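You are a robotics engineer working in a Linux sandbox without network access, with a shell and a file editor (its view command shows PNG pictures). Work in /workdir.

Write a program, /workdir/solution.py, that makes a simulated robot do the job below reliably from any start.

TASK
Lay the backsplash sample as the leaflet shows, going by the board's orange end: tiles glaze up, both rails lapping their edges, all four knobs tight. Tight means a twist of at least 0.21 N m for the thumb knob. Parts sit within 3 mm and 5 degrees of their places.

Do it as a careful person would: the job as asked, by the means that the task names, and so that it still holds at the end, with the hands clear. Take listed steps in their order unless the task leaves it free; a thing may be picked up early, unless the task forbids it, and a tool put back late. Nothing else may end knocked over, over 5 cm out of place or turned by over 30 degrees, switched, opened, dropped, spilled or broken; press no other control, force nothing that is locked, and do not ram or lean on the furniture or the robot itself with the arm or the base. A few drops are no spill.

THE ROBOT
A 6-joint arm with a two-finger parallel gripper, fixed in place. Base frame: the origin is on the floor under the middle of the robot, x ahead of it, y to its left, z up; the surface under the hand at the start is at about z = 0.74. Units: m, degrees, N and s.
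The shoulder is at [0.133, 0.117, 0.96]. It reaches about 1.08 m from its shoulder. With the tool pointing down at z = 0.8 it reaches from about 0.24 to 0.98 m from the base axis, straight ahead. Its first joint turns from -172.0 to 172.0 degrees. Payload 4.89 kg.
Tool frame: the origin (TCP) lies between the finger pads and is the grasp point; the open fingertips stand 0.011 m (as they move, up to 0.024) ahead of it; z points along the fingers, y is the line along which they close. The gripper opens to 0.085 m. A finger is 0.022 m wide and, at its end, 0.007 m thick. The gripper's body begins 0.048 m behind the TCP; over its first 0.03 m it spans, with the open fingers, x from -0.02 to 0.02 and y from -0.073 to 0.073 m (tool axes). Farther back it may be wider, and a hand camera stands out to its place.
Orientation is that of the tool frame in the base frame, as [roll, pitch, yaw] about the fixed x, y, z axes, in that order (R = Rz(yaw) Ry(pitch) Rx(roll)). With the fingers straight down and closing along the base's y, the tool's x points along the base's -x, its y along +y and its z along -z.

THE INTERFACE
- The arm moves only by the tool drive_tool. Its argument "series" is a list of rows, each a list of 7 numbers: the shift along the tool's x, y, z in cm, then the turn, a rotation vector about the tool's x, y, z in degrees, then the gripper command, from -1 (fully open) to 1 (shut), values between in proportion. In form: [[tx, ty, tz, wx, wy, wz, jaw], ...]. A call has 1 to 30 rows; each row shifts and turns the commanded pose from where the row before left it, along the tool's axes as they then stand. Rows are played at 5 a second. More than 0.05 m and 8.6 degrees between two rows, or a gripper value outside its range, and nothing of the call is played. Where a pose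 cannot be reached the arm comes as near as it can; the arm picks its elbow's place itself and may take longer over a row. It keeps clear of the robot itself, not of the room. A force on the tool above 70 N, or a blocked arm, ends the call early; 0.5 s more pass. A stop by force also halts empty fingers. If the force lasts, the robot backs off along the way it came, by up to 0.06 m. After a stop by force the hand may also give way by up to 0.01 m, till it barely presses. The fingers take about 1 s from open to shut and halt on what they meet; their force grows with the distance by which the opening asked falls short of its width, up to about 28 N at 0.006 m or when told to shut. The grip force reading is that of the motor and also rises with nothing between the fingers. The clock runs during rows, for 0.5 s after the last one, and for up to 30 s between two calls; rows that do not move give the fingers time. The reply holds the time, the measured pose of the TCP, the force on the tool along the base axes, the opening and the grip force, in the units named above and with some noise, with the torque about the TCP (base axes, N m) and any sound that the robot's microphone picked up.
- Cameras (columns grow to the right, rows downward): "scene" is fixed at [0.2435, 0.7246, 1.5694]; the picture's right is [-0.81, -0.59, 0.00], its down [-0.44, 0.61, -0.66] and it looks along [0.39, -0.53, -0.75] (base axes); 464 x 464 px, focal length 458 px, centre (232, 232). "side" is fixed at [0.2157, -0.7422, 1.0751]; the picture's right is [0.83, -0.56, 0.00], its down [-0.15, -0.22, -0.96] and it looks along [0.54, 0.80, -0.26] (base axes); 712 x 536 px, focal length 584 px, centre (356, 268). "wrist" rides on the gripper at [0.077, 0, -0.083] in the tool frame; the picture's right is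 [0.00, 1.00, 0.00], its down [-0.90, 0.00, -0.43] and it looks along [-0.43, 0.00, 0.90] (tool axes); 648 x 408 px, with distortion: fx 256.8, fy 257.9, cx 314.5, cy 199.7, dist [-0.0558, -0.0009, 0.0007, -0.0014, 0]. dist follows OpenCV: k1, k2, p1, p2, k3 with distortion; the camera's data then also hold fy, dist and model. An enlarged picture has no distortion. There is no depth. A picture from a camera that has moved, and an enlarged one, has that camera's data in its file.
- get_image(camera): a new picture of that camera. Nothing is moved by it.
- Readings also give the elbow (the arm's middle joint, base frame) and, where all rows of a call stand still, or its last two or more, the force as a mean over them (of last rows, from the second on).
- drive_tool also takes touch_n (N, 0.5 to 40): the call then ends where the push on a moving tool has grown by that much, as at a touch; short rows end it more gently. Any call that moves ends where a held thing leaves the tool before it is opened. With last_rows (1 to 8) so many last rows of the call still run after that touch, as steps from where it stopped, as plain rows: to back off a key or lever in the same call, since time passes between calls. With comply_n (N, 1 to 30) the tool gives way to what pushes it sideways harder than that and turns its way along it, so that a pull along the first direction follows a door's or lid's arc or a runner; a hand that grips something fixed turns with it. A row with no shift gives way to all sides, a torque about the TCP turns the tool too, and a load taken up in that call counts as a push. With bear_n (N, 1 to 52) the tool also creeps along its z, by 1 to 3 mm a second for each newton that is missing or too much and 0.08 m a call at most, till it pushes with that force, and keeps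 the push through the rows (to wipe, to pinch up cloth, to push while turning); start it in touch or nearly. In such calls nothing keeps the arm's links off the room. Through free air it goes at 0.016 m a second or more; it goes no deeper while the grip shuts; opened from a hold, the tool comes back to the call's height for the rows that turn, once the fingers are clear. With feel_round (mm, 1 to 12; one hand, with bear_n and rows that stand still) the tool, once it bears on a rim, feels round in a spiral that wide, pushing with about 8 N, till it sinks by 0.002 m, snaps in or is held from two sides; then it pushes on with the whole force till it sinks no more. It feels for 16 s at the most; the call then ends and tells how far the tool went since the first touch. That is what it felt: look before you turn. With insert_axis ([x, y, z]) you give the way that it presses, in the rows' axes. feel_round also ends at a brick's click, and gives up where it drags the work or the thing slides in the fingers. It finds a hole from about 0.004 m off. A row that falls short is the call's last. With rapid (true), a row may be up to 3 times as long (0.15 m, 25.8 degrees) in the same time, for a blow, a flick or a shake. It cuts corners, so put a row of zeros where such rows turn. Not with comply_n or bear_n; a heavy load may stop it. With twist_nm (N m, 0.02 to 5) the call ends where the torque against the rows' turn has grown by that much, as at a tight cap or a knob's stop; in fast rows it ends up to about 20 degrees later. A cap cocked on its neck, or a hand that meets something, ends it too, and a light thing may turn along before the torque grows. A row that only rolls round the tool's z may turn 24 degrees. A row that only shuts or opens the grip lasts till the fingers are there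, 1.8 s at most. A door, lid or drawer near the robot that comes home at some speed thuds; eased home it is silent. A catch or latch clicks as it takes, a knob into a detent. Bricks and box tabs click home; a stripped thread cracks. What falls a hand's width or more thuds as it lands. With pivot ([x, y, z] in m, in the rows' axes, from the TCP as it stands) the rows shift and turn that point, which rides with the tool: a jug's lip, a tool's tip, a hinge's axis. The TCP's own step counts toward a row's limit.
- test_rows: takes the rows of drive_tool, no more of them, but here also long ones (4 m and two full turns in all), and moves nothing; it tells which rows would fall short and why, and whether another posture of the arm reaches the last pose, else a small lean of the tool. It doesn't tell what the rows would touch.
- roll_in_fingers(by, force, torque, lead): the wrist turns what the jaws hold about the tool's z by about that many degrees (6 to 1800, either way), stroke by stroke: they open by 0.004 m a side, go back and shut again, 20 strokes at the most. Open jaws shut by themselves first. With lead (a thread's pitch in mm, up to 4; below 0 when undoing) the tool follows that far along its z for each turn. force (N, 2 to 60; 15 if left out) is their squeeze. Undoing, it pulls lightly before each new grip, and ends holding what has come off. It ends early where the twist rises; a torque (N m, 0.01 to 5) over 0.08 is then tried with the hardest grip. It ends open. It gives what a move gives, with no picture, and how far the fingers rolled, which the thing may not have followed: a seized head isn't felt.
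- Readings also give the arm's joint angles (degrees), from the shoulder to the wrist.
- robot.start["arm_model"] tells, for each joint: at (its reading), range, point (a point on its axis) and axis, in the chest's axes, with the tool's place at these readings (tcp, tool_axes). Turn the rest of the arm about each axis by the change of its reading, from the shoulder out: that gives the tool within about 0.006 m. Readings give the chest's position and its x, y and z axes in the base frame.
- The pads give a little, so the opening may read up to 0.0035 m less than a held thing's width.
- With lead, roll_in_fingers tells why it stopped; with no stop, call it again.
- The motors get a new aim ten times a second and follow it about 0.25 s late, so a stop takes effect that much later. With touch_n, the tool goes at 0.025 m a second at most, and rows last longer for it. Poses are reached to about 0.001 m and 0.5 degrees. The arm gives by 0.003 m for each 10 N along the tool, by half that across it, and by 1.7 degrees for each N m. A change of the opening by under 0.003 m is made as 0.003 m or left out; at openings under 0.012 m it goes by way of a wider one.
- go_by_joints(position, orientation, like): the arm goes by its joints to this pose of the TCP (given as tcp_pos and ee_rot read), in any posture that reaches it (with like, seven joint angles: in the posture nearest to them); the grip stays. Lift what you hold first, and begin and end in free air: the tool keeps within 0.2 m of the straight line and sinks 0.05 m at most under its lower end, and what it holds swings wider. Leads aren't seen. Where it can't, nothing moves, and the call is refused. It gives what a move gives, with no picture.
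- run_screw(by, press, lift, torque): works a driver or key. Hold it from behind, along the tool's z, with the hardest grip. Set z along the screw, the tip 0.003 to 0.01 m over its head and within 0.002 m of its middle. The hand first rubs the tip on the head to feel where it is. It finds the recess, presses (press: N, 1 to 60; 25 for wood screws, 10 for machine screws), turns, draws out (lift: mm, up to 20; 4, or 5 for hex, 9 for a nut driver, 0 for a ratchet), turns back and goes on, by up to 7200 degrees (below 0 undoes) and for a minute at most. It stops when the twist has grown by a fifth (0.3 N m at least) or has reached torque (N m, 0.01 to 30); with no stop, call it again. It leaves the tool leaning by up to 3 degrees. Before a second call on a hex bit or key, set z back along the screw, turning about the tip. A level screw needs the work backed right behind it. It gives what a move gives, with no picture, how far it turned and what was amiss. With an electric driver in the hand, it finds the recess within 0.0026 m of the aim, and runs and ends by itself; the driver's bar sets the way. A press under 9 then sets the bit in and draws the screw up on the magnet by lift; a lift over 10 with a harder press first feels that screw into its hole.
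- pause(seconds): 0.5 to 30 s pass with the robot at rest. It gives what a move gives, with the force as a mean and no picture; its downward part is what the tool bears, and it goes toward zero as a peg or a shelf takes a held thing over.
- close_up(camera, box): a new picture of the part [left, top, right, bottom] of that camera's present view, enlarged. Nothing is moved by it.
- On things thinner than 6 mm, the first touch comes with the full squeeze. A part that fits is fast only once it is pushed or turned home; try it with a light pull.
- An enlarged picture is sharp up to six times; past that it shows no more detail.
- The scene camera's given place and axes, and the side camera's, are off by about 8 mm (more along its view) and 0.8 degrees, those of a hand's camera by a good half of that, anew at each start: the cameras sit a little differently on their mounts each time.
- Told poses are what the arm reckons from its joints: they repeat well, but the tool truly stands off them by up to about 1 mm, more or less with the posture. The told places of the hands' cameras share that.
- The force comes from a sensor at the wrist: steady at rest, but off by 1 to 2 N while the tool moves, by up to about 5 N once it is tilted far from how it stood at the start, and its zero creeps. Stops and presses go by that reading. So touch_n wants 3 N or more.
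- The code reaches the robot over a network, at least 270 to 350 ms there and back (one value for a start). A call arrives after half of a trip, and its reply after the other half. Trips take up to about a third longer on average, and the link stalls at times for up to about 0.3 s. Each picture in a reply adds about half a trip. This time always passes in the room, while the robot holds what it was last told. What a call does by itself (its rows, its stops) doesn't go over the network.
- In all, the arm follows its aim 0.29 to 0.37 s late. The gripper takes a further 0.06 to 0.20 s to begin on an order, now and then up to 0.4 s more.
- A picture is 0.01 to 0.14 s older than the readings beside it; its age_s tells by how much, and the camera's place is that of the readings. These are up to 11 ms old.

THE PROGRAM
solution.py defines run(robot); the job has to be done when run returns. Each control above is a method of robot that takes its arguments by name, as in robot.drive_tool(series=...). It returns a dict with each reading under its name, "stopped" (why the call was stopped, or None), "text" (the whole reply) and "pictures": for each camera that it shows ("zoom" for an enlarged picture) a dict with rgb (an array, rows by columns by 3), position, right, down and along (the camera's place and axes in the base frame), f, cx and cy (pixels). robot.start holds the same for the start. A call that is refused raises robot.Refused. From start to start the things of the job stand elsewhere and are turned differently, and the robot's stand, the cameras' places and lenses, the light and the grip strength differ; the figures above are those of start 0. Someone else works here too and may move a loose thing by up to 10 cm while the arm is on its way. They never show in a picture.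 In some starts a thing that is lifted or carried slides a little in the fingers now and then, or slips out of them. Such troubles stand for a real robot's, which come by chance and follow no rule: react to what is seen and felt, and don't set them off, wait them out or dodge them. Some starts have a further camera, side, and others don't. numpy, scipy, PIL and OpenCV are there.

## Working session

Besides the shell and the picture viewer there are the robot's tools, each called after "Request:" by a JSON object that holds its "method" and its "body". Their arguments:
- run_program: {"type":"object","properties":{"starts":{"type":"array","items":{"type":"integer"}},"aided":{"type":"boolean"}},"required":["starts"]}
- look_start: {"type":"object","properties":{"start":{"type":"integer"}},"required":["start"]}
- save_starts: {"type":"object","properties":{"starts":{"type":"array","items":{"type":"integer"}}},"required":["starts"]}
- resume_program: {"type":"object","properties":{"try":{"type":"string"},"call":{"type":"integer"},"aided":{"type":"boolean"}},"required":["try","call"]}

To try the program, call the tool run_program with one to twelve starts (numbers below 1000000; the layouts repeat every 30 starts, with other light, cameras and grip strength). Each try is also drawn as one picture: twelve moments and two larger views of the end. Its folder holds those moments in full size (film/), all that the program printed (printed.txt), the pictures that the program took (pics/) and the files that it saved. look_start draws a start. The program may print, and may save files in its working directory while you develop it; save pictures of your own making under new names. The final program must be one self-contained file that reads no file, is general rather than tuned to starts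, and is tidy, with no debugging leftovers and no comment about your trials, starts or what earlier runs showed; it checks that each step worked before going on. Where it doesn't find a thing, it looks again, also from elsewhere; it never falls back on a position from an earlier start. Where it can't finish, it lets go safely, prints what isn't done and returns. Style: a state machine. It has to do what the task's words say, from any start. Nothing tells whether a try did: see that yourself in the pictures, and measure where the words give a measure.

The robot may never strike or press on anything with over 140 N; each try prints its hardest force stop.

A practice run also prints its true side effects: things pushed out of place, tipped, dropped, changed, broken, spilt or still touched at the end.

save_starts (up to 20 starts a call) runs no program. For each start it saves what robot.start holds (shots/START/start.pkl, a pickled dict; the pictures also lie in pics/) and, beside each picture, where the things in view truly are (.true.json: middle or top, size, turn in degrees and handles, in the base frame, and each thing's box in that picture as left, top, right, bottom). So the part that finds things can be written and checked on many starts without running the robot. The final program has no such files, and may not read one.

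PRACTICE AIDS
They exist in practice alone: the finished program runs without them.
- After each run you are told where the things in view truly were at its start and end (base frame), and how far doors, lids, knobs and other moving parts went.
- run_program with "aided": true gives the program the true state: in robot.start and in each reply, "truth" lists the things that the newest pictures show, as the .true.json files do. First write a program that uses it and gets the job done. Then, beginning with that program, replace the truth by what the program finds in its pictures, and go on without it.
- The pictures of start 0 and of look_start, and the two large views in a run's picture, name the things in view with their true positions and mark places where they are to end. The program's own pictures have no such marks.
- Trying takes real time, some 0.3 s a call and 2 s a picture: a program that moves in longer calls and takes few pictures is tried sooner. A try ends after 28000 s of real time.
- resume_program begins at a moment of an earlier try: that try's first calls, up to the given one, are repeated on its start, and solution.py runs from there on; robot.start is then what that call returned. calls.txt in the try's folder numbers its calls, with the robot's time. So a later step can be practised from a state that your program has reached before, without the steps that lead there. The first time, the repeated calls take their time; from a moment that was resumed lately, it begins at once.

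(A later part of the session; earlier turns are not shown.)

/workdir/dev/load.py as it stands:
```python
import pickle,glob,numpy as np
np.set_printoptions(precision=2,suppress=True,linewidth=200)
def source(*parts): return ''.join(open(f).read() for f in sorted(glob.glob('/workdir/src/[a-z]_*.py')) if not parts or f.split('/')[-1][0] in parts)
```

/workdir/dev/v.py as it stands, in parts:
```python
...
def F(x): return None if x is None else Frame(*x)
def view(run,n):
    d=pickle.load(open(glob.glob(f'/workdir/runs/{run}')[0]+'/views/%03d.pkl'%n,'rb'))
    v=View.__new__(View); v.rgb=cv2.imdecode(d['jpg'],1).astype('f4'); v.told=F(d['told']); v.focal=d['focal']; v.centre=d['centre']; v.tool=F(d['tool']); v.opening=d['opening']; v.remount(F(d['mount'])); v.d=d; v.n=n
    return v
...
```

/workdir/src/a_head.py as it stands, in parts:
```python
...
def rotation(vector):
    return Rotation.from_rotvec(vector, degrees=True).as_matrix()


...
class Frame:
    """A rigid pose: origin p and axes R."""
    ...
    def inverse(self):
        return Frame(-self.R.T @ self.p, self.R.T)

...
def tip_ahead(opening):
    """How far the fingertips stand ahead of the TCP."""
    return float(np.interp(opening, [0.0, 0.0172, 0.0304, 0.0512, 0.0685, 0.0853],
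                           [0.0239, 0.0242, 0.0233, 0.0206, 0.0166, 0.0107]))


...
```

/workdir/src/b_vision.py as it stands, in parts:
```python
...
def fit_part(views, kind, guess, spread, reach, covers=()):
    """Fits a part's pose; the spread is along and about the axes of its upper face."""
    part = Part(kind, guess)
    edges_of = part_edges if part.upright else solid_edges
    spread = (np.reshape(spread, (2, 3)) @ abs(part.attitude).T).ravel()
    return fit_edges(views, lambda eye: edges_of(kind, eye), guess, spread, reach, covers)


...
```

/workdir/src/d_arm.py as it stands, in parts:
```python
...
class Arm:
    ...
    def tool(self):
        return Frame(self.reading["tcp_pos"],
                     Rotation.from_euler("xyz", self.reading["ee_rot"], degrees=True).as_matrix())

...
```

View /tmp/m.png

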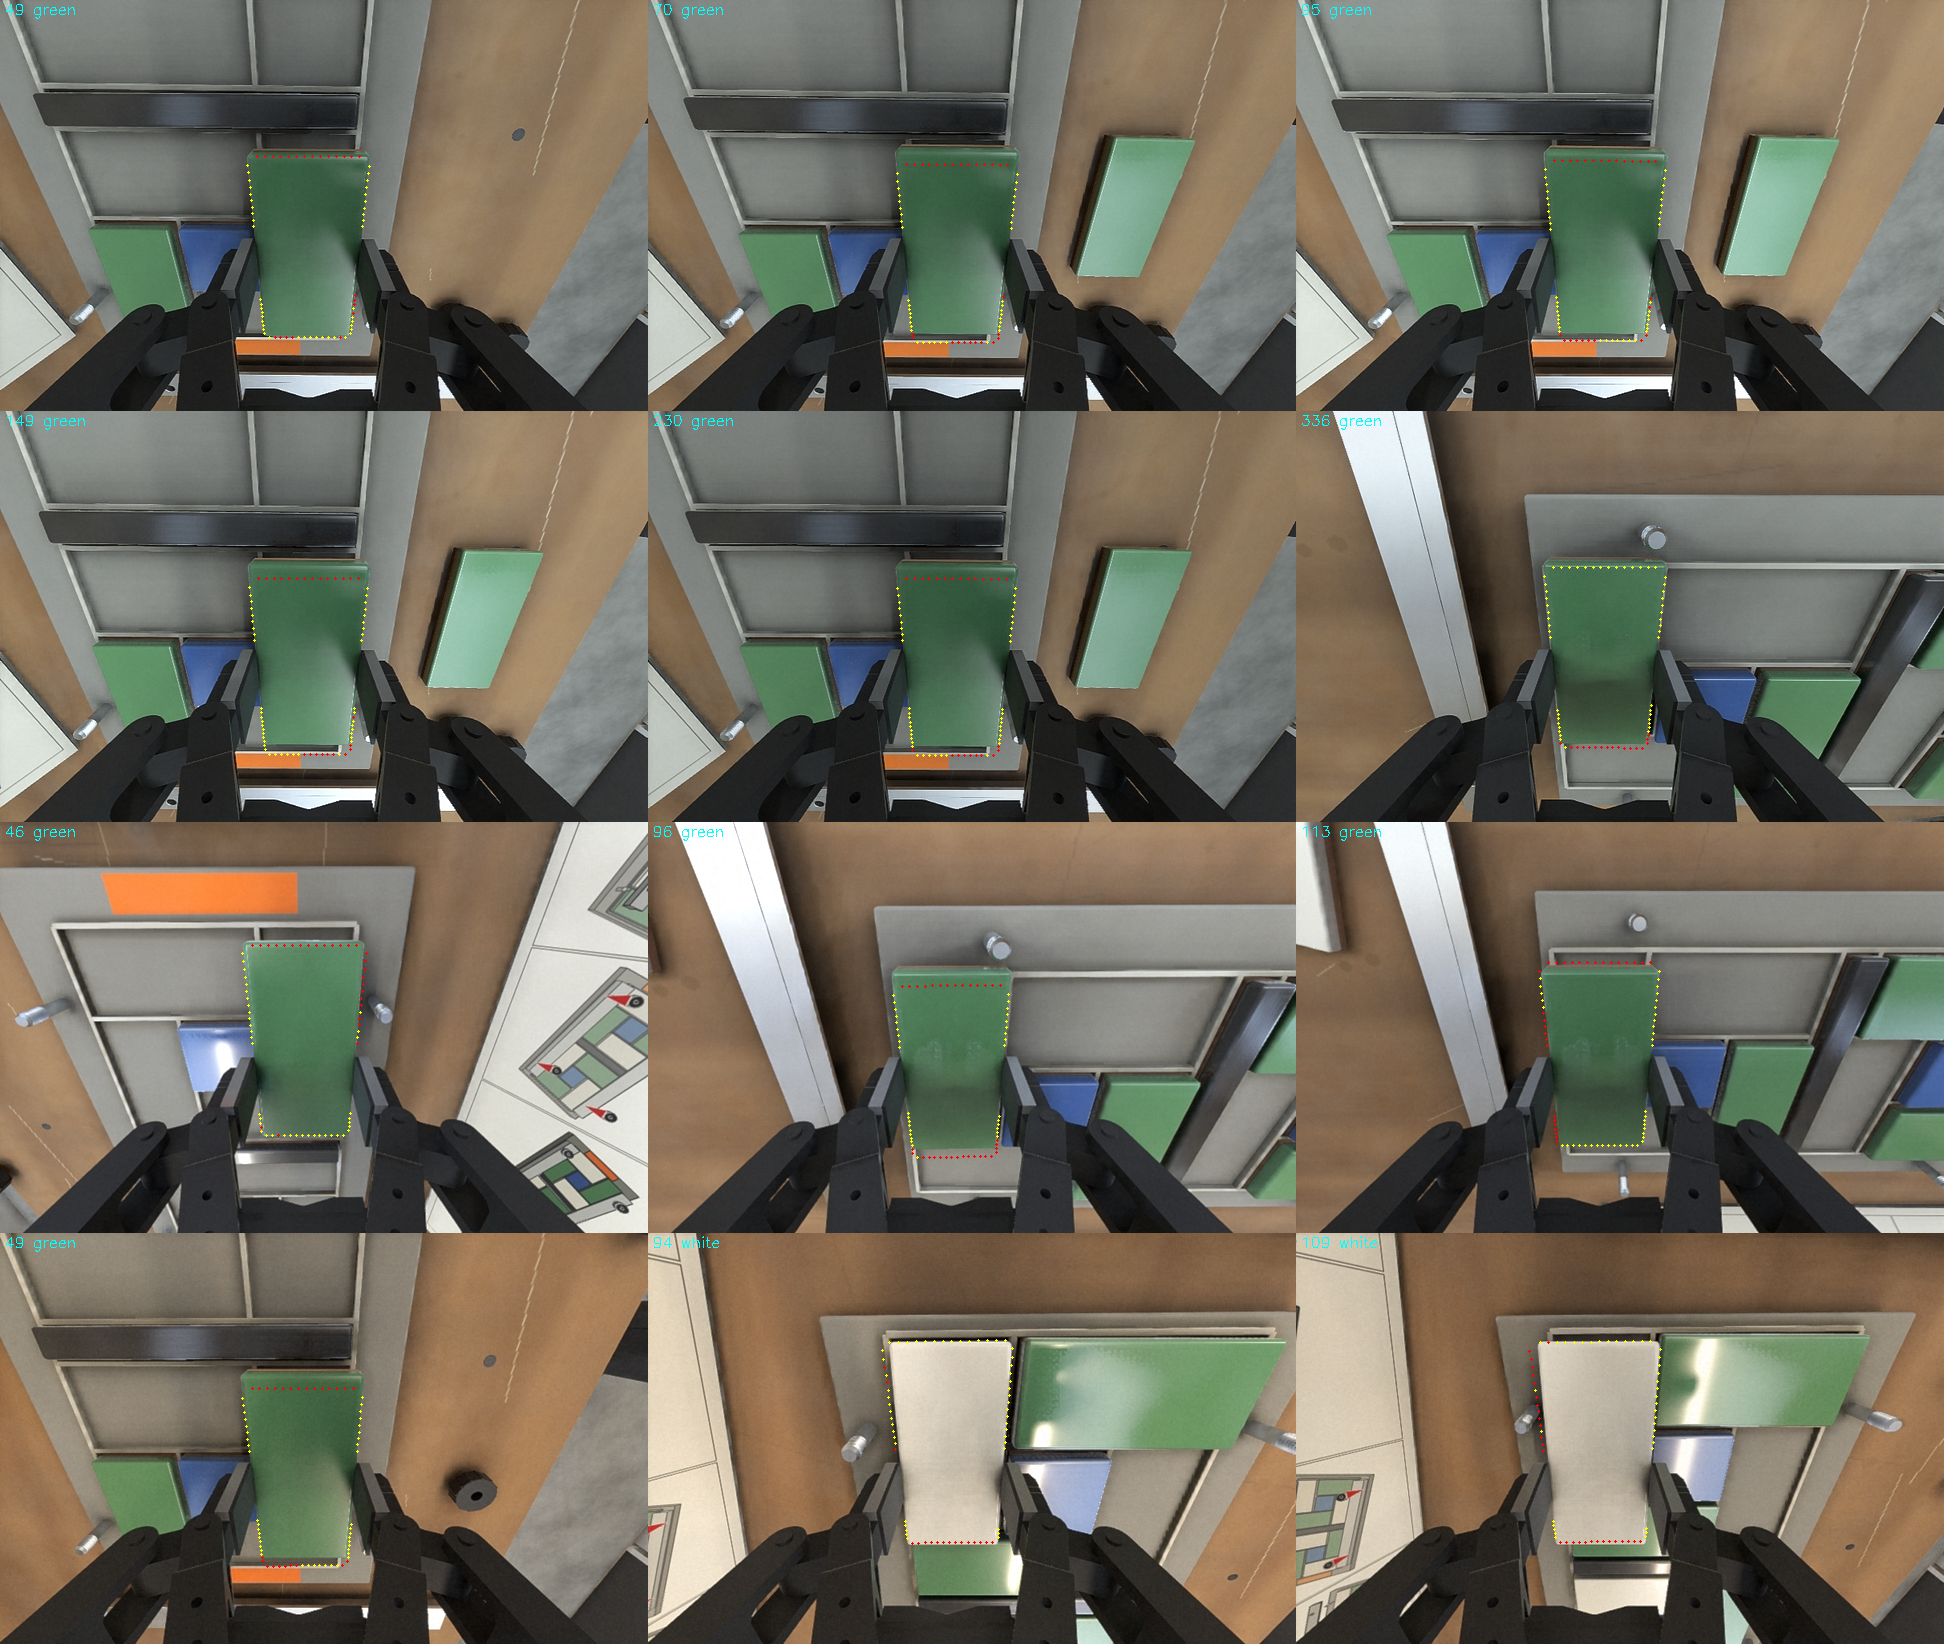

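```bash
cd /workdir && cat > dev/t20.py <<'E'
import sys; sys.path.insert(0,'/workdir/dev')
from v import *
from multiprocessing import Pool
cases=[]
for d in sorted(glob.glob('/workdir/runs/'+sys.argv[1])):
    st=None
    for l in open(d+'/log.txt'):
        m=re.match(r'\s*(\S+) (\w+) (\d+) (\w+) call',l)
        if m: st=m[2]; slot=int(m[3])
        m=re.search(r'(\S+)\s+picked (\w+) (\[.*?\]) up .* w (\S+) (\[.*?\])',l)
        if m: t0=float(m[1]); pk=(eval(m[3]),float(m[4]),eval(m[5]))
        m=re.search(r'(\S+)\s+fit (green|white) v \[(\d+)\] sup (\S+)',l)
        if m and st=='align': cases.append((d.split('/')[-1],m[2],int(m[3]),float(m[4]),slot,pk,round(float(m[1])-t0,1)))
def one(c):
    run,kind,n,sup,slot,pk,dt=c; v=view(run,n); L=F(v.d['load'][1]); best=None
    for pitch in (-8,-4,0,4,8):
        g=v.tool@Frame([0,0,tip_ahead(.05)-.003],rotation([0,pitch,0]))@Frame([0,0,-tip_ahead(.05)+.003],np.eye(3))@L
        f=fit_part([v],kind,g,(.004,.0015,.002,3,6,1),.003)
        if best is None or f.support>best.support: best=f
    M=v.tool.inverse()@best.frame; n_=M.R[:,2]
    return run[4:],n,slot,'lead %.0f'%(1000*L.p[0]),'w',pk[1],v.opening,'dt',dt,'sup',sup,'free %.2f'%best.support,'pitch %.1f roll %.1f'%(np.degrees(n_[0]),np.degrees(n_[1])),((M.p-L.p)*1000).round(1).tolist()
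with Pool() as P:
    for r in P.map(one,cases): print(*r)
E
OMP_NUM_THREADS=1 python dev/t20.py '019_start12[056]' | cut -c1-150
```

```text
start120 31 3 lead 12 w 0.05 0.05 dt 6.8 sup 0.97 free 0.99 pitch 0.6 roll 1.5 [0.2, 0.3, -1.1]
start120 32 3 lead 10 w 0.05 0.05 dt 18.4 sup 1.0 free 1.00 pitch 0.0 roll 0.7 [2.6, 0.1, -0.5]
start120 33 3 lead 10 w 0.05 0.05 dt 20.8 sup 1.0 free 1.00 pitch 0.1 roll 0.3 [2.3, 0.3, -0.1]
start120 34 3 lead 12 w 0.05 0.05 dt 23.9 sup 1.0 free 1.00 pitch 0.1 roll 0.7 [0.5, -0.1, -0.5]
start120 38 4 lead -0 w 0.05 0.05 dt 5.0 sup 0.6 free 0.97 pitch 1.4 roll 2.8 [0.6, 0.7, -0.4]
start120 53 4 lead -0 w 0.05 0.05 dt 6.6 sup 0.75 free 0.96 pitch 0.8 roll 0.1 [-0.0, 0.3, -0.6]
start120 54 4 lead -2 w 0.05 0.05 dt 17.9 sup 0.82 free 0.94 pitch -1.4 roll 0.5 [-2.3, 0.1, 1.0]
start120 60 5 lead -0 w 0.05 0.05 dt 5.9 sup 1.0 free 1.00 pitch -0.0 roll -0.2 [0.5, 0.4, -0.2]
start120 61 5 lead 0 w 0.05 0.05 dt 9.1 sup 1.0 free 1.00 pitch -0.5 roll -0.0 [0.2, -0.0, -0.8]
start120 70 6 lead -0 w 0.05 0.05 dt 3.8 sup 1.0 free 1.00 pitch -0.1 roll -0.3 [1.0, -0.1, -0.3]
start120 71 6 lead 1 w 0.05 0.05 dt 13.4 sup 0.96 free 0.96 pitch -0.1 roll -0.5 [0.2, 0.2, -0.3]
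start120 75 7 lead -0 w 0.05 0.05 dt 5.3 sup 1.0 free 1.00 pitch 0.3 roll -0.3 [0.2, 0.2, 0.1]
start120 76 7 lead 0 w 0.05 0.05 dt 17.9 sup 1.0 free 1.00 pitch 0.2 roll -0.2 [0.1, 0.2, 0.0]
start120 80 8 lead 0 w 0.05 0.05 dt 6.9 sup 0.85 free 1.00 pitch 0.8 roll -0.0 [-0.2, 0.1, -0.0]
start120 81 8 lead -1 w 0.05 0.05 dt 18.3 sup 0.85 free 0.99 pitch 0.8 roll -0.2 [1.1, 0.3, -0.2]
start120 85 9 lead 12 w 0.05 0.05 dt 4.8 sup 1.0 free 1.00 pitch 0.4 roll -0.5 [-0.1, 0.5, 0.2]
start120 86 9 lead 12 w 0.05 0.05 dt 9.5 sup 0.99 free 1.00 pitch 0.6 roll -0.4 [-0.2, -0.2, -0.0]
start120 90 10 lead -12 w 0.05 0.05 dt 8.4 sup 1.0 free 1.00 pitch 0.8 roll 0.2 [0.7, -0.1, 0.5]
start120 91 10 lead -11 w 0.05 0.05 dt 19.7 sup 1.0 free 1.00 pitch 0.7 roll 0.1 [-0.4, 0.0, 0.5]
start125 46 3 lead 12 w 0.05 0.05 dt 5.6 sup 0.68 free 0.96 pitch 2.6 roll -0.1 [0.9, -0.4, 0.5]
start125 61 3 lead 12 w 0.05 0.05 dt 5.2 sup 0.84 free 1.00 pitch -0.0 roll 0.2 [0.5, -0.0, -1.2]
start125 62 3 lead 11 w 0.05 0.05 dt 16.3 sup 0.98 free 0.98 pitch -1.3 roll 0.0 [1.4, -0.1, -1.9]
start125 68 4 lead 0 w 0.05 0.05 dt 8.1 sup 1.0 free 1.00 pitch 0.1 roll 0.2 [0.3, -0.3, -0.3]
start125 69 4 lead 0 w 0.05 0.05 dt 17.5 sup 0.8 free 0.93 pitch 0.2 roll -0.5 [0.8, 0.2, -0.8]
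start125 75 5 lead -0 w 0.05 0.05 dt 4.9 sup 1.0 free 1.00 pitch 0.2 roll -0.2 [-0.2, 0.1, -0.3]
start125 76 5 lead -0 w 0.05 0.05 dt 11.3 sup 0.99 free 0.99 pitch -0.4 roll -0.3 [0.7, -0.3, -0.8]
start125 85 6 lead -0 w 0.05 0.05 dt 5.2 sup 0.94 free 0.97 pitch -0.0 roll 0.2 [0.8, -0.3, -0.1]
start125 86 6 lead -2 w 0.05 0.05 dt 22.5 sup 0.94 free 1.00 pitch -2.1 roll 0.3 [-0.2, 0.4, 0.5]
start125 87 6 lead -2 w 0.05 0.05 dt 24.8 sup 0.83 free 1.00 pitch 0.1 roll 0.3 [3.2, 0.0, -0.4]
start125 88 6 lead -4 w 0.05 0.05 dt 32.7 sup 0.96 free 0.99 pitch -1.7 roll 0.3 [2.0, 0.1, 0.8]
start125 89 6 lead -4 w 0.05 0.05 dt 35.1 sup 0.77 free 1.00 pitch -1.9 roll 0.3 [1.7, -0.0, 0.5]
start125 90 6 lead -6 w 0.05 0.05 dt 39.9 sup 0.98 free 0.98 pitch 0.2 roll 0.1 [6.6, 0.2, -0.1]
start125 91 6 lead -6 w 0.05 0.05 dt 42.3 sup 0.73 free 1.00 pitch -0.0 roll 0.4 [6.4, -0.0, -0.6]
start125 92 6 lead -6 w 0.05 0.05 dt 46.9 sup 0.98 free 0.98 pitch 0.2 roll -0.0 [6.3, 0.4, -0.0]
start125 93 6 lead -6 w 0.05 0.05 dt 49.3 sup 0.77 free 1.00 pitch -1.9 roll 0.3 [3.4, 0.3, 0.7]
start125 94 6 lead -6 w 0.05 0.05 dt 58.7 sup 0.93 free 0.98 pitch 0.2 roll 0.0 [6.8, 0.2, -0.3]
start125 95 6 lead -6 w 0.05 0.05 dt 61.1 sup 0.79 free 1.00 pitch -1.9 roll 0.4 [3.1, -0.1, 0.7]
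start125 96 6 lead -7 w 0.05 0.05 dt 73.6 sup 0.46 free 0.98 pitch 0.2 roll 0.1 [7.7, 0.5, -0.2]
start125 111 6 lead -0 w 0.05 0.05 dt 3.7 sup 0.97 free 1.00 pitch -0.3 roll -0.3 [0.3, -0.6, -0.4]
start125 112 6 lead 0 w 0.05 0.05 dt 14.7 sup 0.75 free 0.98 pitch 0.3 roll -0.1 [0.7, 0.6, 2.4]
start125 113 6 lead 0 w 0.05 0.05 dt 17.2 sup 0.68 free 1.00 pitch -0.2 roll 0.3 [0.6, 0.4, 2.0]
start125 128 6 lead -0 w 0.05 0.05 dt 3.8 sup 0.89 free 1.00 pitch 0.1 roll -1.2 [0.8, -0.5, -0.5]
start125 129 6 lead 1 w 0.05 0.05 dt 6.9 sup 0.96 free 0.96 pitch 0.0 roll -0.1 [-0.0, 0.2, -0.2]
start125 147 7 lead 0 w 0.05 0.05 dt 5.5 sup 1.0 free 1.00 pitch 0.2 roll 0.0 [0.6, -0.3, -0.2]
start125 148 7 lead 0 w 0.05 0.05 dt 18.1 sup 1.0 free 1.00 pitch 0.2 roll 0.0 [0.2, -0.1, 0.1]
start125 168 8 lead 0 w 0.05 0.05 dt 8.1 sup 1.0 free 1.00 pitch 0.2 roll -0.0 [0.1, -0.2, -0.2]
start125 169 8 lead -0 w 0.05 0.05 dt 20.6 sup 0.85 free 1.00 pitch 0.3 roll -0.3 [0.6, -0.0, -0.5]
start125 175 9 lead 12 w 0.05 0.05 dt 9.1 sup 0.85 free 1.00 pitch 0.2 roll 0.1 [0.4, 0.2, -0.8]
start125 176 9 lead 11 w 0.05 0.05 dt 21.8 sup 1.0 free 1.00 pitch 0.1 roll 0.3 [1.4, -0.2, -0.1]
start125 177 9 lead 11 w 0.05 0.05 dt 24.2 sup 1.0 free 1.00 pitch 0.3 roll 0.1 [1.1, -0.3, 0.2]
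start125 178 9 lead 12 w 0.05 0.05 dt 28.9 sup 0.92 free 1.00 pitch 0.4 roll 0.2 [0.9, 0.2, -0.3]
start125 187 10 lead -0 w 0.05 0.05 dt 6.8 sup 1.0 free 1.00 pitch 0.5 roll 0.2 [0.6, -0.0, -0.0]
start125 188 10 lead 0 w 0.05 0.05 dt 16.3 sup 1.0 free 1.00 pitch 0.4 roll 0.1 [0.1, 0.3, -0.1]
start125 212 13 lead 0 w 0.0292 0.0292 dt 3.4 sup 0.0 free 0.10 pitch 5.7 roll 0.5 [-0.3, 1.2, -0.9]
start125 212 13 lead 0 w 0.0292 0.0292 dt 3.4 sup 0.0 free 0.10 pitch 5.7 roll 0.5 [-0.3, 1.2, -0.9]
start125 212 13 lead 0 w 0.0292 0.0292 dt 3.4 sup 0.0 free 0.10 pitch 5.7 roll 0.5 [-0.3, 1.2, -0.9]
start125 212 13 lead 0 w 0.0292 0.0292 dt 3.4 sup 0.0 free 0.10 pitch 5.7 roll 0.5 [-0.3, 1.2, -0.9]
start125 212 13 lead 0 w 0.0292 0.0292 dt 3.4 sup 0.0 free 0.09 pitch 7.0 roll 0.0 [0.3, 1.2, -0.6]
start125 212 13 lead 0 w 0.0292 0.0292 dt 3.4 sup 0.0 free 0.09 pitch 7.0 roll 0.0 [0.3, 1.2, -0.6]
start125 212 13 lead 0 w 0.0292 0.0292 dt 3.4 sup 0.0 free 0.09 pitch 7.0 roll 0.0 [0.3, 1.2, -0.6]
start125 212 13 lead 0 w 0.0292 0.0292 dt 3.4 sup 0.0 free 0.09 pitch 7.0 roll 0.0 [0.3, 1.2, -0.6]
start126 44 3 lead 12 w 0.05 0.05 dt 6.8 sup 1.0 free 1.00 pitch -0.1 roll -0.0 [-0.3, -0.4, -0.6]
start126 45 3 lead 11 w 0.05 0.05 dt 11.5 sup 0.93 free 0.99 pitch -0.0 roll 1.0 [0.3, 0.5, -0.9]
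start126 49 4 lead -0 w 0.05 0.05 dt 5.8 sup 0.66 free 0.95 pitch 1.6 roll 2.7 [-0.5, 0.0, -0.6]
start126 64 4 lead 0 w 0.05 0.05 dt 8.6 sup 0.86 free 0.96 pitch 0.2 roll 0.1 [1.4, -0.3, -0.2]
start126 65 4 lead -3 w 0.05 0.05 dt 16.4 sup 0.92 free 1.00 pitch -1.9 roll 0.2 [1.2, 0.1, 0.7]
start126 66 4 lead -3 w 0.05 0.05 dt 18.8 sup 0.81 free 0.91 pitch 1.1 roll 2.9 [1.1, 0.5, -0.3]
start126 67 4 lead -3 w 0.05 0.05 dt 21.9 sup 0.93 free 0.99 pitch -1.8 roll 0.2 [0.7, -0.2, 0.8]
start126 68 4 lead -3 w 0.05 0.05 dt 24.2 sup 0.7 free 0.99 pitch -1.7 roll 0.2 [1.1, -0.3, 0.9]
start126 69 4 lead -3 w 0.05 0.05 dt 38.4 sup 0.92 free 1.00 pitch -1.9 roll 0.2 [1.1, -0.2, 0.8]
start126 70 4 lead -3 w 0.05 0.05 dt 40.7 sup 0.61 free 1.00 pitch -1.7 roll 0.4 [1.4, -0.3, 1.0]
start126 85 4 lead -0 w 0.05 0.05 dt 4.9 sup 0.98 free 0.85 pitch 1.6 roll 3.0 [0.9, -0.1, -1.1]
start126 86 4 lead 1 w 0.05 0.05 dt 12.8 sup 0.94 free 0.95 pitch -0.1 roll 0.4 [0.0, -0.7, -0.4]
start126 87 4 lead 1 w 0.05 0.05 dt 15.1 sup 0.78 free 0.87 pitch 1.2 roll 3.8 [0.3, 0.5, -1.1]
start126 88 4 lead -1 w 0.05 0.05 dt 29.3 sup 0.95 free 0.93 pitch -0.1 roll 0.4 [1.9, -0.3, -0.1]
start126 89 4 lead -1 w 0.05 0.05 dt 31.5 sup 0.91 free 0.94 pitch -0.2 roll -0.3 [-1.3, -0.0, -0.4]
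start126 90 4 lead -3 w 0.05 0.05 dt 44.1 sup 0.95 free 1.00 pitch -2.0 roll 0.2 [-0.1, -0.5, 0.7]
start126 91 4 lead -3 w 0.05 0.05 dt 46.4 sup 0.82 free 1.00 pitch -1.9 roll 0.3 [-0.2, -0.2, 1.0]
start126 92 4 lead -4 w 0.05 0.05 dt 63.8 sup 0.93 free 1.00 pitch -1.8 roll 0.1 [1.1, -0.7, 1.1]
start126 93 4 lead -4 w 0.05 0.05 dt 66.1 sup 0.71 free 0.88 pitch 0.9 roll 3.2 [1.2, -0.5, -0.8]
start126 94 4 lead -4 w 0.05 0.05 dt 74.1 sup 0.95 free 1.00 pitch -2.0 roll 0.2 [1.4, -0.3, 1.1]
start126 95 4 lead -4 w 0.05 0.05 dt 76.3 sup 0.66 free 1.00 pitch -1.9 roll 0.2 [1.4, -0.1, 1.1]
start126 110 4 lead -0 w 0.05 0.05 dt 5.0 sup 0.84 free 0.83 pitch 1.7 roll 3.3 [0.5, -0.1, -1.4]
start126 111 4 lead -3 w 0.05 0.05 dt 11.3 sup 0.99 free 1.00 pitch -2.0 roll -0.2 [-0.1, -0.4, 1.1]
start126 112 4 lead -3 w 0.05 0.05 dt 13.6 sup 0.9 free 0.93 pitch 0.7 roll 2.2 [-0.3, 0.4, -0.1]
start126 113 4 lead -3 w 0.05 0.05 dt 16.7 sup 0.92 free 1.00 pitch -2.0 roll 0.0 [0.1, -0.3, 1.1]
start126 114 4 lead -3 w 0.05 0.05 dt 18.9 sup 0.89 free 1.00 pitch -2.0 roll 0.5 [-0.1, -0.4, 1.7]
start126 115 4 lead -3 w 0.05 0.05 dt 22.1 sup 0.94 free 1.00 pitch -2.0 roll -0.2 [0.5, -0.3, 1.1]
start126 116 4 lead -3 w 0.05 0.05 dt 24.4 sup 0.91 free 0.92 pitch 0.3 roll 3.0 [0.1, 0.6, 0.2]
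start126 117 4 lead -3 w 0.05 0.05 dt 32.3 sup 0.94 free 0.99 pitch -2.0 roll 0.0 [-0.3, -0.3, 1.0]
start126 118 4 lead -3 w 0.05 0.05 dt 34.5 sup 0.9 free 0.90 pitch 0.4 roll 2.7 [-0.4, 0.5, -0.1]
start126 119 4 lead -3 w 0.05 0.05 dt 42.4 sup 0.93 free 0.98 pitch -2.0 roll -0.0 [0.0, -0.5, 1.3]
start126 120 4 lead -3 w 0.05 0.05 dt 44.7 sup 0.9 free 0.93 pitch 0.6 roll 2.4 [-0.2, 0.5, -0.1]
start126 121 4 lead -3 w 0.05 0.05 dt 58.8 sup 0.96 free 1.00 pitch -0.2 roll -0.7 [3.6, -0.1, -0.2]
start126 122 4 lead -3 w 0.05 0.05 dt 61.0 sup 0.73 free 0.99 pitch -1.9 roll 0.1 [0.1, -0.3, 1.1]
start126 123 4 lead -4 w 0.05 0.05 dt 76.8 sup 0.95 free 0.99 pitch -2.0 roll -0.3 [1.3, -0.7, 1.0]
start126 124 4 lead -4 w 0.05 0.05 dt 79.2 sup 0.72 free 1.00 pitch -1.9 roll 0.2 [1.2, -0.5, 1.2]
start126 125 4 lead -4 w 0.05 0.05 dt 97.9 sup 0.95 free 0.99 pitch -2.0 roll -0.1 [1.2, -0.5, 1.4]
start126 126 4 lead -4 w 0.05 0.05 dt 100.1 sup 0.74 free 0.99 pitch -1.9 roll 0.3 [1.4, -0.2, 1.2]
start126 127 4 lead -4 w 0.05 0.05 dt 117.3 sup 0.99 free 0.98 pitch -2.0 roll -0.3 [1.6, -0.4, 1.1]
start126 128 4 lead -4 w 0.05 0.05 dt 119.7 sup 0.77 free 1.00 pitch -1.9 roll 0.2 [1.3, -0.2, 1.0]
start126 143 4 lead -0 w 0.05 0.05 dt 5.0 sup 0.79 free 0.85 pitch 1.2 roll -0.1 [-0.1, -0.2, -0.8]
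start126 144 4 lead -2 w 0.05 0.05 dt 9.7 sup 0.95 free 0.98 pitch -1.7 roll -0.1 [-1.0, -0.1, 1.0]
start126 145 4 lead -2 w 0.05 0.05 dt 12.0 sup 0.92 free 0.92 pitch 0.4 roll 2.6 [-1.5, 0.2, -0.3]
start126 146 4 lead -4 w 0.05 0.05 dt 23.1 sup 0.82 free 0.98 pitch -1.6 roll 0.0 [0.5, -0.3, 0.8]
start126 147 4 lead -4 w 0.05 0.05 dt 25.4 sup 0.76 free 1.00 pitch -1.7 roll 0.1 [0.5, -0.1, 1.1]
start126 148 4 lead -5 w 0.05 0.05 dt 44.4 sup 0.96 free 0.99 pitch -1.6 roll -0.0 [1.0, -0.7, 1.0]
start126 149 4 lead -5 w 0.05 0.05 dt 46.9 sup 0.6 free 1.00 pitch -1.7 roll -0.0 [0.8, 0.1, 1.2]
start126 164 4 lead -0 w 0.05 0.05 dt 5.0 sup 0.8 free 0.88 pitch 1.6 roll 2.9 [0.8, -0.0, -0.6]
start126 165 4 lead -1 w 0.05 0.05 dt 14.3 sup 0.99 free 1.00 pitch 0.1 roll -0.4 [2.1, -0.1, -0.0]
start126 166 4 lead -1 w 0.05 0.05 dt 16.6 sup 0.77 free 0.83 pitch 1.4 roll 0.6 [1.7, -0.2, -0.6]
start126 167 4 lead -2 w 0.05 0.05 dt 27.5 sup 0.96 free 0.98 pitch 0.1 roll -0.6 [2.2, -0.0, -0.0]
start126 168 4 lead -2 w 0.05 0.05 dt 29.8 sup 0.92 free 0.89 pitch 2.4 roll 3.2 [2.6, -0.2, -1.4]
start126 169 4 lead -3 w 0.05 0.05 dt 37.7 sup 0.95 free 1.00 pitch -1.7 roll -0.0 [0.5, -0.5, 1.1]
start126 170 4 lead -3 w 0.05 0.05 dt 40.1 sup 0.91 free 0.91 pitch 0.6 roll 2.3 [0.1, 0.4, -0.3]
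start126 171 4 lead -3 w 0.05 0.05 dt 52.9 sup 0.96 free 0.99 pitch -1.7 roll 0.0 [0.1, -0.5, 0.9]
start126 172 4 lead -3 w 0.05 0.05 dt 55.3 sup 0.61 free 1.00 pitch -1.8 roll 0.5 [-0.0, -0.4, 1.0]
start126 187 4 lead -0 w 0.05 0.05 dt 5.0 sup 0.78 free 0.95 pitch 1.2 roll 3.3 [0.1, 0.2, -0.8]
start126 188 4 lead -2 w 0.05 0.05 dt 11.3 sup 0.91 free 0.94 pitch -0.5 roll 0.3 [1.6, -0.5, 0.2]
start126 189 4 lead -2 w 0.05 0.05 dt 13.6 sup 0.76 free 0.87 pitch -0.8 roll 0.8 [-1.4, -0.5, 0.2]
start126 190 4 lead -2 w 0.05 0.05 dt 18.2 sup 0.9 free 0.94 pitch -0.5 roll 0.4 [1.5, -0.1, 0.2]
start126 191 4 lead -2 w 0.05 0.05 dt 20.4 sup 0.89 free 1.00 pitch -2.0 roll 0.8 [-1.2, 0.1, 1.2]
start126 192 4 lead -3 w 0.05 0.05 dt 25.0 sup 0.94 free 0.97 pitch -2.1 roll 0.1 [-0.2, -0.2, 1.1]
start126 193 4 lead -3 w 0.05 0.05 dt 27.4 sup 0.84 free 0.88 pitch -0.0 roll 3.2 [0.2, -0.4, 0.2]
start126 194 4 lead -3 w 0.05 0.05 dt 30.5 sup 0.94 free 1.00 pitch -2.0 roll 0.1 [-0.1, -0.1, 1.0]
start126 195 4 lead -3 w 0.05 0.05 dt 32.8 sup 0.65 free 1.00 pitch -2.0 roll 0.6 [-0.6, -0.1, 1.3]
start126 210 4 lead -0 w 0.05 0.05 dt 4.9 sup 0.8 free 0.99 pitch 1.0 roll 2.9 [-0.7, 0.0, -0.8]
start126 211 4 lead -2 w 0.05 0.05 dt 11.2 sup 1.0 free 1.00 pitch 0.3 roll -0.9 [2.0, 0.2, -0.2]
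start126 212 4 lead -2 w 0.05 0.05 dt 13.5 sup 0.92 free 0.85 pitch 1.7 roll 0.6 [1.6, 0.2, -1.3]
start126 213 4 lead -4 w 0.05 0.05 dt 24.5 sup 1.0 free 0.99 pitch -1.8 roll -0.5 [0.2, -0.3, 1.1]
start126 214 4 lead -4 w 0.05 0.05 dt 26.7 sup 0.85 free 0.98 pitch -1.8 roll -0.2 [0.3, -0.5, 1.3]
start126 215 4 lead -4 w 0.05 0.05 dt 44.1 sup 0.97 free 1.00 pitch -1.7 roll -0.4 [0.4, -0.3, 0.6]
start126 216 4 lead -4 w 0.05 0.05 dt 46.5 sup 0.84 free 0.93 pitch 0.8 roll 2.7 [0.0, 0.4, -0.3]
start126 217 4 lead -5 w 0.05 0.05 dt 54.4 sup 0.99 free 0.99 pitch -1.9 roll -0.5 [0.8, -0.2, 1.0]
start126 218 4 lead -5 w 0.05 0.05 dt 56.7 sup 0.71 free 0.98 pitch -1.8 roll -0.3 [0.5, -0.4, 1.1]
start126 219 4 lead -6 w 0.05 0.05 dt 66.2 sup 0.99 free 1.00 pitch -1.7 roll -0.5 [1.7, -0.0, 0.9]
start126 220 4 lead -6 w 0.05 0.05 dt 68.5 sup 0.8 free 0.98 pitch -1.8 roll -0.4 [1.5, -0.1, 1.0]
start126 221 4 lead -5 w 0.05 0.05 dt 79.5 sup 0.99 free 1.00 pitch -1.9 roll -0.4 [1.3, -0.3, 0.9]
start126 222 4 lead -5 w 0.05 0.05 dt 81.8 sup 0.82 free 0.95 pitch 0.7 roll 2.2 [1.0, -0.0, -0.1]
start126 223 4 lead -4 w 0.05 0.05 dt 86.6 sup 0.99 free 1.00 pitch -1.8 roll -0.4 [0.2, -0.4, 0.9]
start126 224 4 lead -4 w 0.05 0.05 dt 88.9 sup 0.74 free 0.93 pitch 0.5 roll 2.4 [0.2, 0.3, -0.1]
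start126 225 4 lead -4 w 0.05 0.05 dt 95.1 sup 0.98 free 0.99 pitch -1.9 roll -0.5 [0.3, -0.1, 0.8]
start126 226 4 lead -4 w 0.05 0.05 dt 97.4 sup 0.75 free 0.93 pitch 0.7 roll 2.2 [0.1, 0.7, -0.3]
start126 227 4 lead -4 w 0.05 0.05 dt 100.5 sup 0.99 free 0.99 pitch -1.7 roll -0.4 [0.5, -0.4, 0.6]
start126 228 4 lead -4 w 0.05 0.05 dt 102.7 sup 0.77 free 0.88 pitch 0.4 roll 2.4 [0.2, 0.2, 0.1]
start126 229 4 lead -4 w 0.05 0.05 dt 105.8 sup 0.98 free 0.98 pitch -1.8 roll -0.4 [-0.1, -0.3, 0.7]
start126 230 4 lead -4 w 0.05 0.05 dt 108.1 sup 0.63 free 0.99 pitch 0.4 roll -0.5 [3.5, 0.1, -0.0]
start126 245 4 lead -0 w 0.05 0.05 dt 5.1 sup 0.77 free 0.98 pitch 1.0 roll 0.4 [-0.7, -0.3, -0.8]
start126 246 4 lead -3 w 0.05 0.05 dt 12.9 sup 0.98 free 0.96 pitch -0.1 roll 0.0 [2.2, 0.1, 0.3]
start126 247 4 lead -3 w 0.05 0.05 dt 15.4 sup 0.82 free 0.89 pitch 2.1 roll 3.3 [3.3, -0.2, -1.1]
start126 248 4 lead -3 w 0.05 0.05 dt 20.2 sup 0.95 free 1.00 pitch -1.9 roll 0.1 [-0.7, -0.4, 1.0]
start126 249 4 lead -3 w 0.05 0.05 dt 22.5 sup 0.94 free 0.90 pitch 0.5 roll 2.4 [-0.7, 0.3, -0.0]
start126 250 4 lead -4 w 0.05 0.05 dt 38.3 sup 0.96 free 0.98 pitch -1.8 roll 0.0 [-0.1, -0.3, 0.8]
start126 251 4 lead -4 w 0.05 0.05 dt 40.7 sup 0.76 free 0.92 pitch -0.1 roll 2.4 [0.0, 0.6, 0.2]
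start126 252 4 lead -4 w 0.05 0.05 dt 48.6 sup 0.94 free 1.00 pitch -1.8 roll 0.0 [-0.3, -0.8, 0.9]
start126 253 4 lead -4 w 0.05 0.05 dt 50.8 sup 0.8 free 1.00 pitch -1.6 roll 0.3 [-0.4, -0.5, 1.1]
start126 254 4 lead -5 w 0.05 0.05 dt 69.7 sup 0.96 free 1.00 pitch -1.7 roll 0.0 [0.8, -0.4, 1.0]
start126 255 4 lead -5 w 0.05 0.05 dt 72.2 sup 0.72 free 0.99 pitch -1.7 roll 0.3 [0.9, -0.3, 1.2]
start126 256 4 lead -5 w 0.05 0.05 dt 89.5 sup 0.94 free 1.00 pitch -1.8 roll 0.0 [0.9, -0.4, 0.9]
start126 257 4 lead -5 w 0.05 0.05 dt 91.8 sup 0.83 free 0.89 pitch 0.3 roll 2.3 [0.6, 0.3, -0.2]
start126 258 4 lead -4 w 0.05 0.05 dt 95.0 sup 0.95 free 1.00 pitch 0.1 roll -0.4 [3.6, 0.0, -0.1]
start126 259 4 lead -4 w 0.05 0.05 dt 97.3 sup 0.93 free 0.99 pitch -1.7 roll 0.0 [0.1, -0.3, 1.1]
start126 260 4 lead -4 w 0.05 0.05 dt 113.0 sup 0.94 free 0.99 pitch -1.8 roll -0.0 [0.3, -0.3, 0.8]
start126 261 4 lead -4 w 0.05 0.05 dt 115.2 sup 0.82 free 0.92 pitch 0.6 roll 2.2 [0.4, 0.6, -0.1]
start126 262 4 lead -4 w 0.05 0.05 dt 126.4 sup 0.94 free 0.99 pitch -1.8 roll -0.0 [0.6, -0.4, 1.0]
start126 263 4 lead -4 w 0.05 0.05 dt 128.6 sup 0.76 free 0.99 pitch 0.5 roll -0.2 [3.6, -0.2, -0.0]
start126 264 4 lead -6 w 0.05 0.05 dt 139.8 sup 0.92 free 1.00 pitch -1.7 roll 0.0 [1.6, -0.4, 0.8]
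start126 265 4 lead -6 w 0.05 0.05 dt 142.1 sup 0.74 free 1.00 pitch -1.5 roll 0.1 [1.9, -0.2, 1.2]
start126 266 4 lead -5 w 0.05 0.05 dt 146.9 sup 0.95 free 0.99 pitch -1.8 roll 0.0 [0.9, -0.6, 0.9]
start126 267 4 lead -5 w 0.05 0.05 dt 149.2 sup 0.69 free 1.00 pitch -1.6 roll 0.4 [0.6, -0.1, 1.4]
start126 282 4 lead -0 w 0.05 0.05 dt 4.9 sup 0.76 free 0.85 pitch 1.5 roll 3.3 [0.3, 0.0, -1.0]
start126 283 4 lead -2 w 0.05 0.05 dt 12.9 sup 0.96 free 0.99 pitch -1.9 roll 0.2 [-1.1, -0.4, 1.0]
start126 290 5 lead 0 w 0.05 0.05 dt 6.0 sup 1.0 free 1.00 pitch -0.4 roll 0.3 [0.9, -0.8, 0.1]
start126 291 5 lead 1 w 0.05 0.05 dt 24.8 sup 0.96 free 0.99 pitch -0.8 roll 0.1 [0.0, 0.5, -0.5]
start126 297 6 lead -0 w 0.05 0.05 dt 4.9 sup 0.93 free 1.00 pitch -0.5 roll 0.4 [0.1, -0.5, -0.3]
start126 298 6 lead -3 w 0.05 0.05 dt 23.9 sup 0.96 free 0.92 pitch -1.7 roll 0.2 [-0.1, 0.1, 1.4]
start126 299 6 lead -3 w 0.05 0.05 dt 26.3 sup 0.82 free 1.00 pitch -0.2 roll 0.2 [3.3, -0.0, -0.2]
start126 300 6 lead -4 w 0.05 0.05 dt 42.1 sup 0.98 free 0.96 pitch -0.1 roll -0.2 [4.6, 0.3, -0.5]
start126 301 6 lead -4 w 0.05 0.05 dt 44.4 sup 0.77 free 0.90 pitch 0.7 roll 0.1 [1.5, -0.0, -0.5]
start126 302 6 lead -5 w 0.05 0.05 dt 47.6 sup 1.0 free 0.92 pitch -1.7 roll 0.2 [1.5, 0.3, 0.8]
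start126 303 6 lead -5 w 0.05 0.05 dt 50.0 sup 0.81 free 1.00 pitch -2.2 roll 0.1 [1.4, 0.4, 0.6]
start126 304 6 lead -4 w 0.05 0.05 dt 56.5 sup 0.98 free 0.92 pitch -1.7 roll 0.1 [1.6, 0.0, 1.2]
start126 305 6 lead -4 w 0.05 0.05 dt 58.8 sup 0.77 free 1.00 pitch -2.1 roll -0.0 [1.6, -0.1, 0.7]
start126 306 6 lead -5 w 0.05 0.05 dt 69.8 sup 0.98 free 0.98 pitch 0.2 roll -0.1 [5.4, 0.1, 0.1]
start126 307 6 lead -5 w 0.05 0.05 dt 72.1 sup 0.8 free 1.00 pitch -2.1 roll 0.2 [1.9, -0.1, 0.5]
start126 308 6 lead -5 w 0.05 0.05 dt 84.9 sup 0.98 free 0.92 pitch -1.6 roll 0.2 [1.5, 0.2, 1.3]
start126 309 6 lead -5 w 0.05 0.05 dt 87.4 sup 0.78 free 0.91 pitch 0.9 roll 0.2 [1.3, 0.2, -0.9]
start126 310 6 lead -5 w 0.05 0.05 dt 101.6 sup 0.96 free 0.98 pitch 0.1 roll -0.2 [5.7, 0.2, 0.2]
start126 311 6 lead -5 w 0.05 0.05 dt 103.9 sup 0.81 free 1.00 pitch -0.3 roll 0.0 [5.7, -0.0, -0.2]
start126 312 6 lead -5 w 0.05 0.05 dt 122.8 sup 0.98 free 0.92 pitch -1.6 roll 0.2 [1.8, -0.0, 1.2]
start126 313 6 lead -5 w 0.05 0.05 dt 125.1 sup 0.93 free 0.93 pitch 0.3 roll 0.6 [2.0, -0.3, -0.5]
start126 314 6 lead -3 w 0.05 0.05 dt 132.9 sup 0.98 free 0.92 pitch -1.7 roll 0.2 [0.3, 0.3, 1.2]
start126 315 6 lead -3 w 0.05 0.05 dt 135.2 sup 0.77 free 1.00 pitch -0.3 roll 0.1 [3.8, 0.3, -0.3]
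start126 316 6 lead -4 w 0.05 0.05 dt 146.6 sup 0.99 free 0.92 pitch -1.6 roll 0.1 [1.3, 0.1, 0.9]
start126 317 6 lead -4 w 0.05 0.05 dt 149.0 sup 0.8 free 1.00 pitch -2.1 roll -0.0 [1.5, 0.1, 0.6]
start126 318 6 lead -5 w 0.05 0.05 dt 156.9 sup 0.98 free 0.92 pitch -2.0 roll -0.0 [1.9, -0.3, 0.8]
start126 319 6 lead -5 w 0.05 0.05 dt 159.2 sup 0.77 free 1.00 pitch -2.1 roll 0.2 [2.2, 0.0, 0.5]
start126 320 6 lead -6 w 0.05 0.05 dt 167.1 sup 0.98 free 0.98 pitch 0.0 roll -0.2 [6.1, 0.2, -0.0]
start126 321 6 lead -6 w 0.05 0.05 dt 169.3 sup 0.76 free 1.00 pitch -2.1 roll 0.1 [2.7, -0.2, 0.6]
start126 322 6 lead -6 w 0.05 0.05 dt 178.8 sup 0.99 free 0.99 pitch 0.2 roll -0.1 [6.1, 0.2, -0.1]
start126 323 6 lead -6 w 0.05 0.05 dt 181.1 sup 0.78 free 0.92 pitch 0.6 roll 0.2 [2.9, -0.0, -0.6]
start126 324 6 lead -4 w 0.05 0.05 dt 199.9 sup 0.96 free 0.92 pitch -1.6 roll 0.1 [0.8, 0.3, 1.1]
start126 325 6 lead -4 w 0.05 0.05 dt 202.3 sup 0.77 free 1.00 pitch -2.2 roll 0.0 [1.2, 0.1, 0.4]
start126 326 6 lead -5 w 0.05 0.05 dt 206.9 sup 0.98 free 0.92 pitch -2.2 roll 0.0 [1.6, -0.0, 0.8]
start126 327 6 lead -5 w 0.05 0.05 dt 209.2 sup 0.81 free 1.00 pitch -2.1 roll -0.1 [1.7, -0.2, 0.5]
start126 328 6 lead -5 w 0.05 0.05 dt 220.2 sup 0.98 free 0.98 pitch 0.2 roll -0.1 [5.8, 0.6, 0.1]
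start126 329 6 lead -5 w 0.05 0.05 dt 222.4 sup 0.81 free 1.00 pitch -2.1 roll -0.0 [2.3, 0.2, 0.5]
start126 330 6 lead -6 w 0.05 0.05 dt 242.9 sup 0.99 free 0.99 pitch 0.1 roll -0.1 [5.9, 0.1, -0.1]
start126 331 6 lead -6 w 0.05 0.05 dt 245.2 sup 0.82 free 1.00 pitch -0.2 roll 0.0 [6.2, 0.2, -0.1]
start126 332 6 lead -5 w 0.05 0.05 dt 256.2 sup 0.98 free 0.92 pitch -1.9 roll 0.1 [2.1, -0.4, 1.1]
start126 333 6 lead -5 w 0.05 0.05 dt 258.6 sup 0.77 free 1.00 pitch -2.1 roll 0.1 [1.7, -0.2, 0.6]
start126 334 6 lead -6 w 0.05 0.05 dt 274.4 sup 0.98 free 0.98 pitch -0.1 roll -0.2 [6.5, 0.1, -0.1]
start126 335 6 lead -6 w 0.05 0.05 dt 276.7 sup 0.81 free 1.00 pitch -0.2 roll 0.1 [6.0, 0.2, -0.3]
start126 336 6 lead -7 w 0.05 0.05 dt 288.0 sup 0.61 free 0.98 pitch 0.2 roll -0.1 [7.2, -0.1, 0.5]
start126 351 6 lead -0 w 0.05 0.05 dt 3.8 sup 1.0 free 0.97 pitch -0.2 roll 0.4 [0.3, -0.3, -0.3]
start126 352 6 lead 0 w 0.05 0.05 dt 19.7 sup 0.99 free 0.95 pitch 0.1 roll -0.4 [0.1, -0.0, -0.4]
start126 356 7 lead -0 w 0.05 0.05 dt 5.0 sup 1.0 free 1.00 pitch 0.3 roll -0.1 [-0.2, -0.3, 0.0]
start126 357 7 lead -0 w 0.05 0.05 dt 11.3 sup 1.0 free 1.00 pitch 0.2 roll -0.2 [0.4, -0.1, -0.3]
start126 361 8 lead 0 w 0.05 0.05 dt 6.6 sup 1.0 free 1.00 pitch 0.4 roll 0.1 [0.8, -0.6, -0.1]
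start126 362 8 lead 0 w 0.05 0.05 dt 22.3 sup 1.0 free 1.00 pitch 0.5 roll 0.1 [0.2, 0.2, -0.1]
start126 366 9 lead 12 w 0.05 0.05 dt 8.4 sup 0.97 free 1.00 pitch 0.3 roll 0.2 [0.8, -0.2, -0.3]
start126 367 9 lead 12 w 0.05 0.05 dt 14.7 sup 0.9 free 1.00 pitch 0.3 roll 0.3 [0.7, 0.2, -0.4]
start126 372 10 lead -0 w 0.05 0.05 dt 6.7 sup 1.0 free 1.00 pitch 0.2 roll 0.1 [0.4, 0.3, 0.1]
start126 373 10 lead 0 w 0.05 0.05 dt 16.2 sup 1.0 free 1.00 pitch 0.3 roll -0.0 [-0.2, -0.4, -0.1]
start126 397 13 lead -0 w 0.0276 0.0276 dt 3.3 sup 0.0 free 0.16 pitch 5.7 roll 0.0 [-0.1, 0.4, -0.4]
start126 397 13 lead -0 w 0.0276 0.0276 dt 3.3 sup 0.0 free 0.16 pitch 5.7 roll 0.0 [-0.1, 0.4, -0.4]
start126 397 13 lead -0 w 0.0276 0.0276 dt 3.3 sup 0.0 free 0.16 pitch 5.7 roll 0.0 [-0.1, 0.4, -0.4]
start126 397 13 lead -0 w 0.0276 0.0276 dt 3.3 sup 0.0 free 0.16 pitch 5.7 roll 0.0 [-0.1, 0.4, -0.4]
start126 397 13 lead -0 w 0.0276 0.0276 dt 3.3 sup 0.0 free 0.16 pitch 4.9 roll 0.7 [-0.9, 0.2, -0.6]
start126 397 13 lead -0 w 0.0276 0.0276 dt 3.3 sup 0.0 free 0.16 pitch 4.9 roll 0.7 [-0.9, 0.2, -0.6]
start126 397 13 lead -0 w 0.0276 0.0276 dt 3.3 sup 0.0 free 0.16 pitch 4.9 roll 0.7 [-0.9, 0.2, -0.6]
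start126 397 13 lead -0 w 0.0276 0.0276 dt 3.3 sup 0.0 free 0.16 pitch 4.9 roll 0.7 [-0.9, 0.2, -0.6]
```

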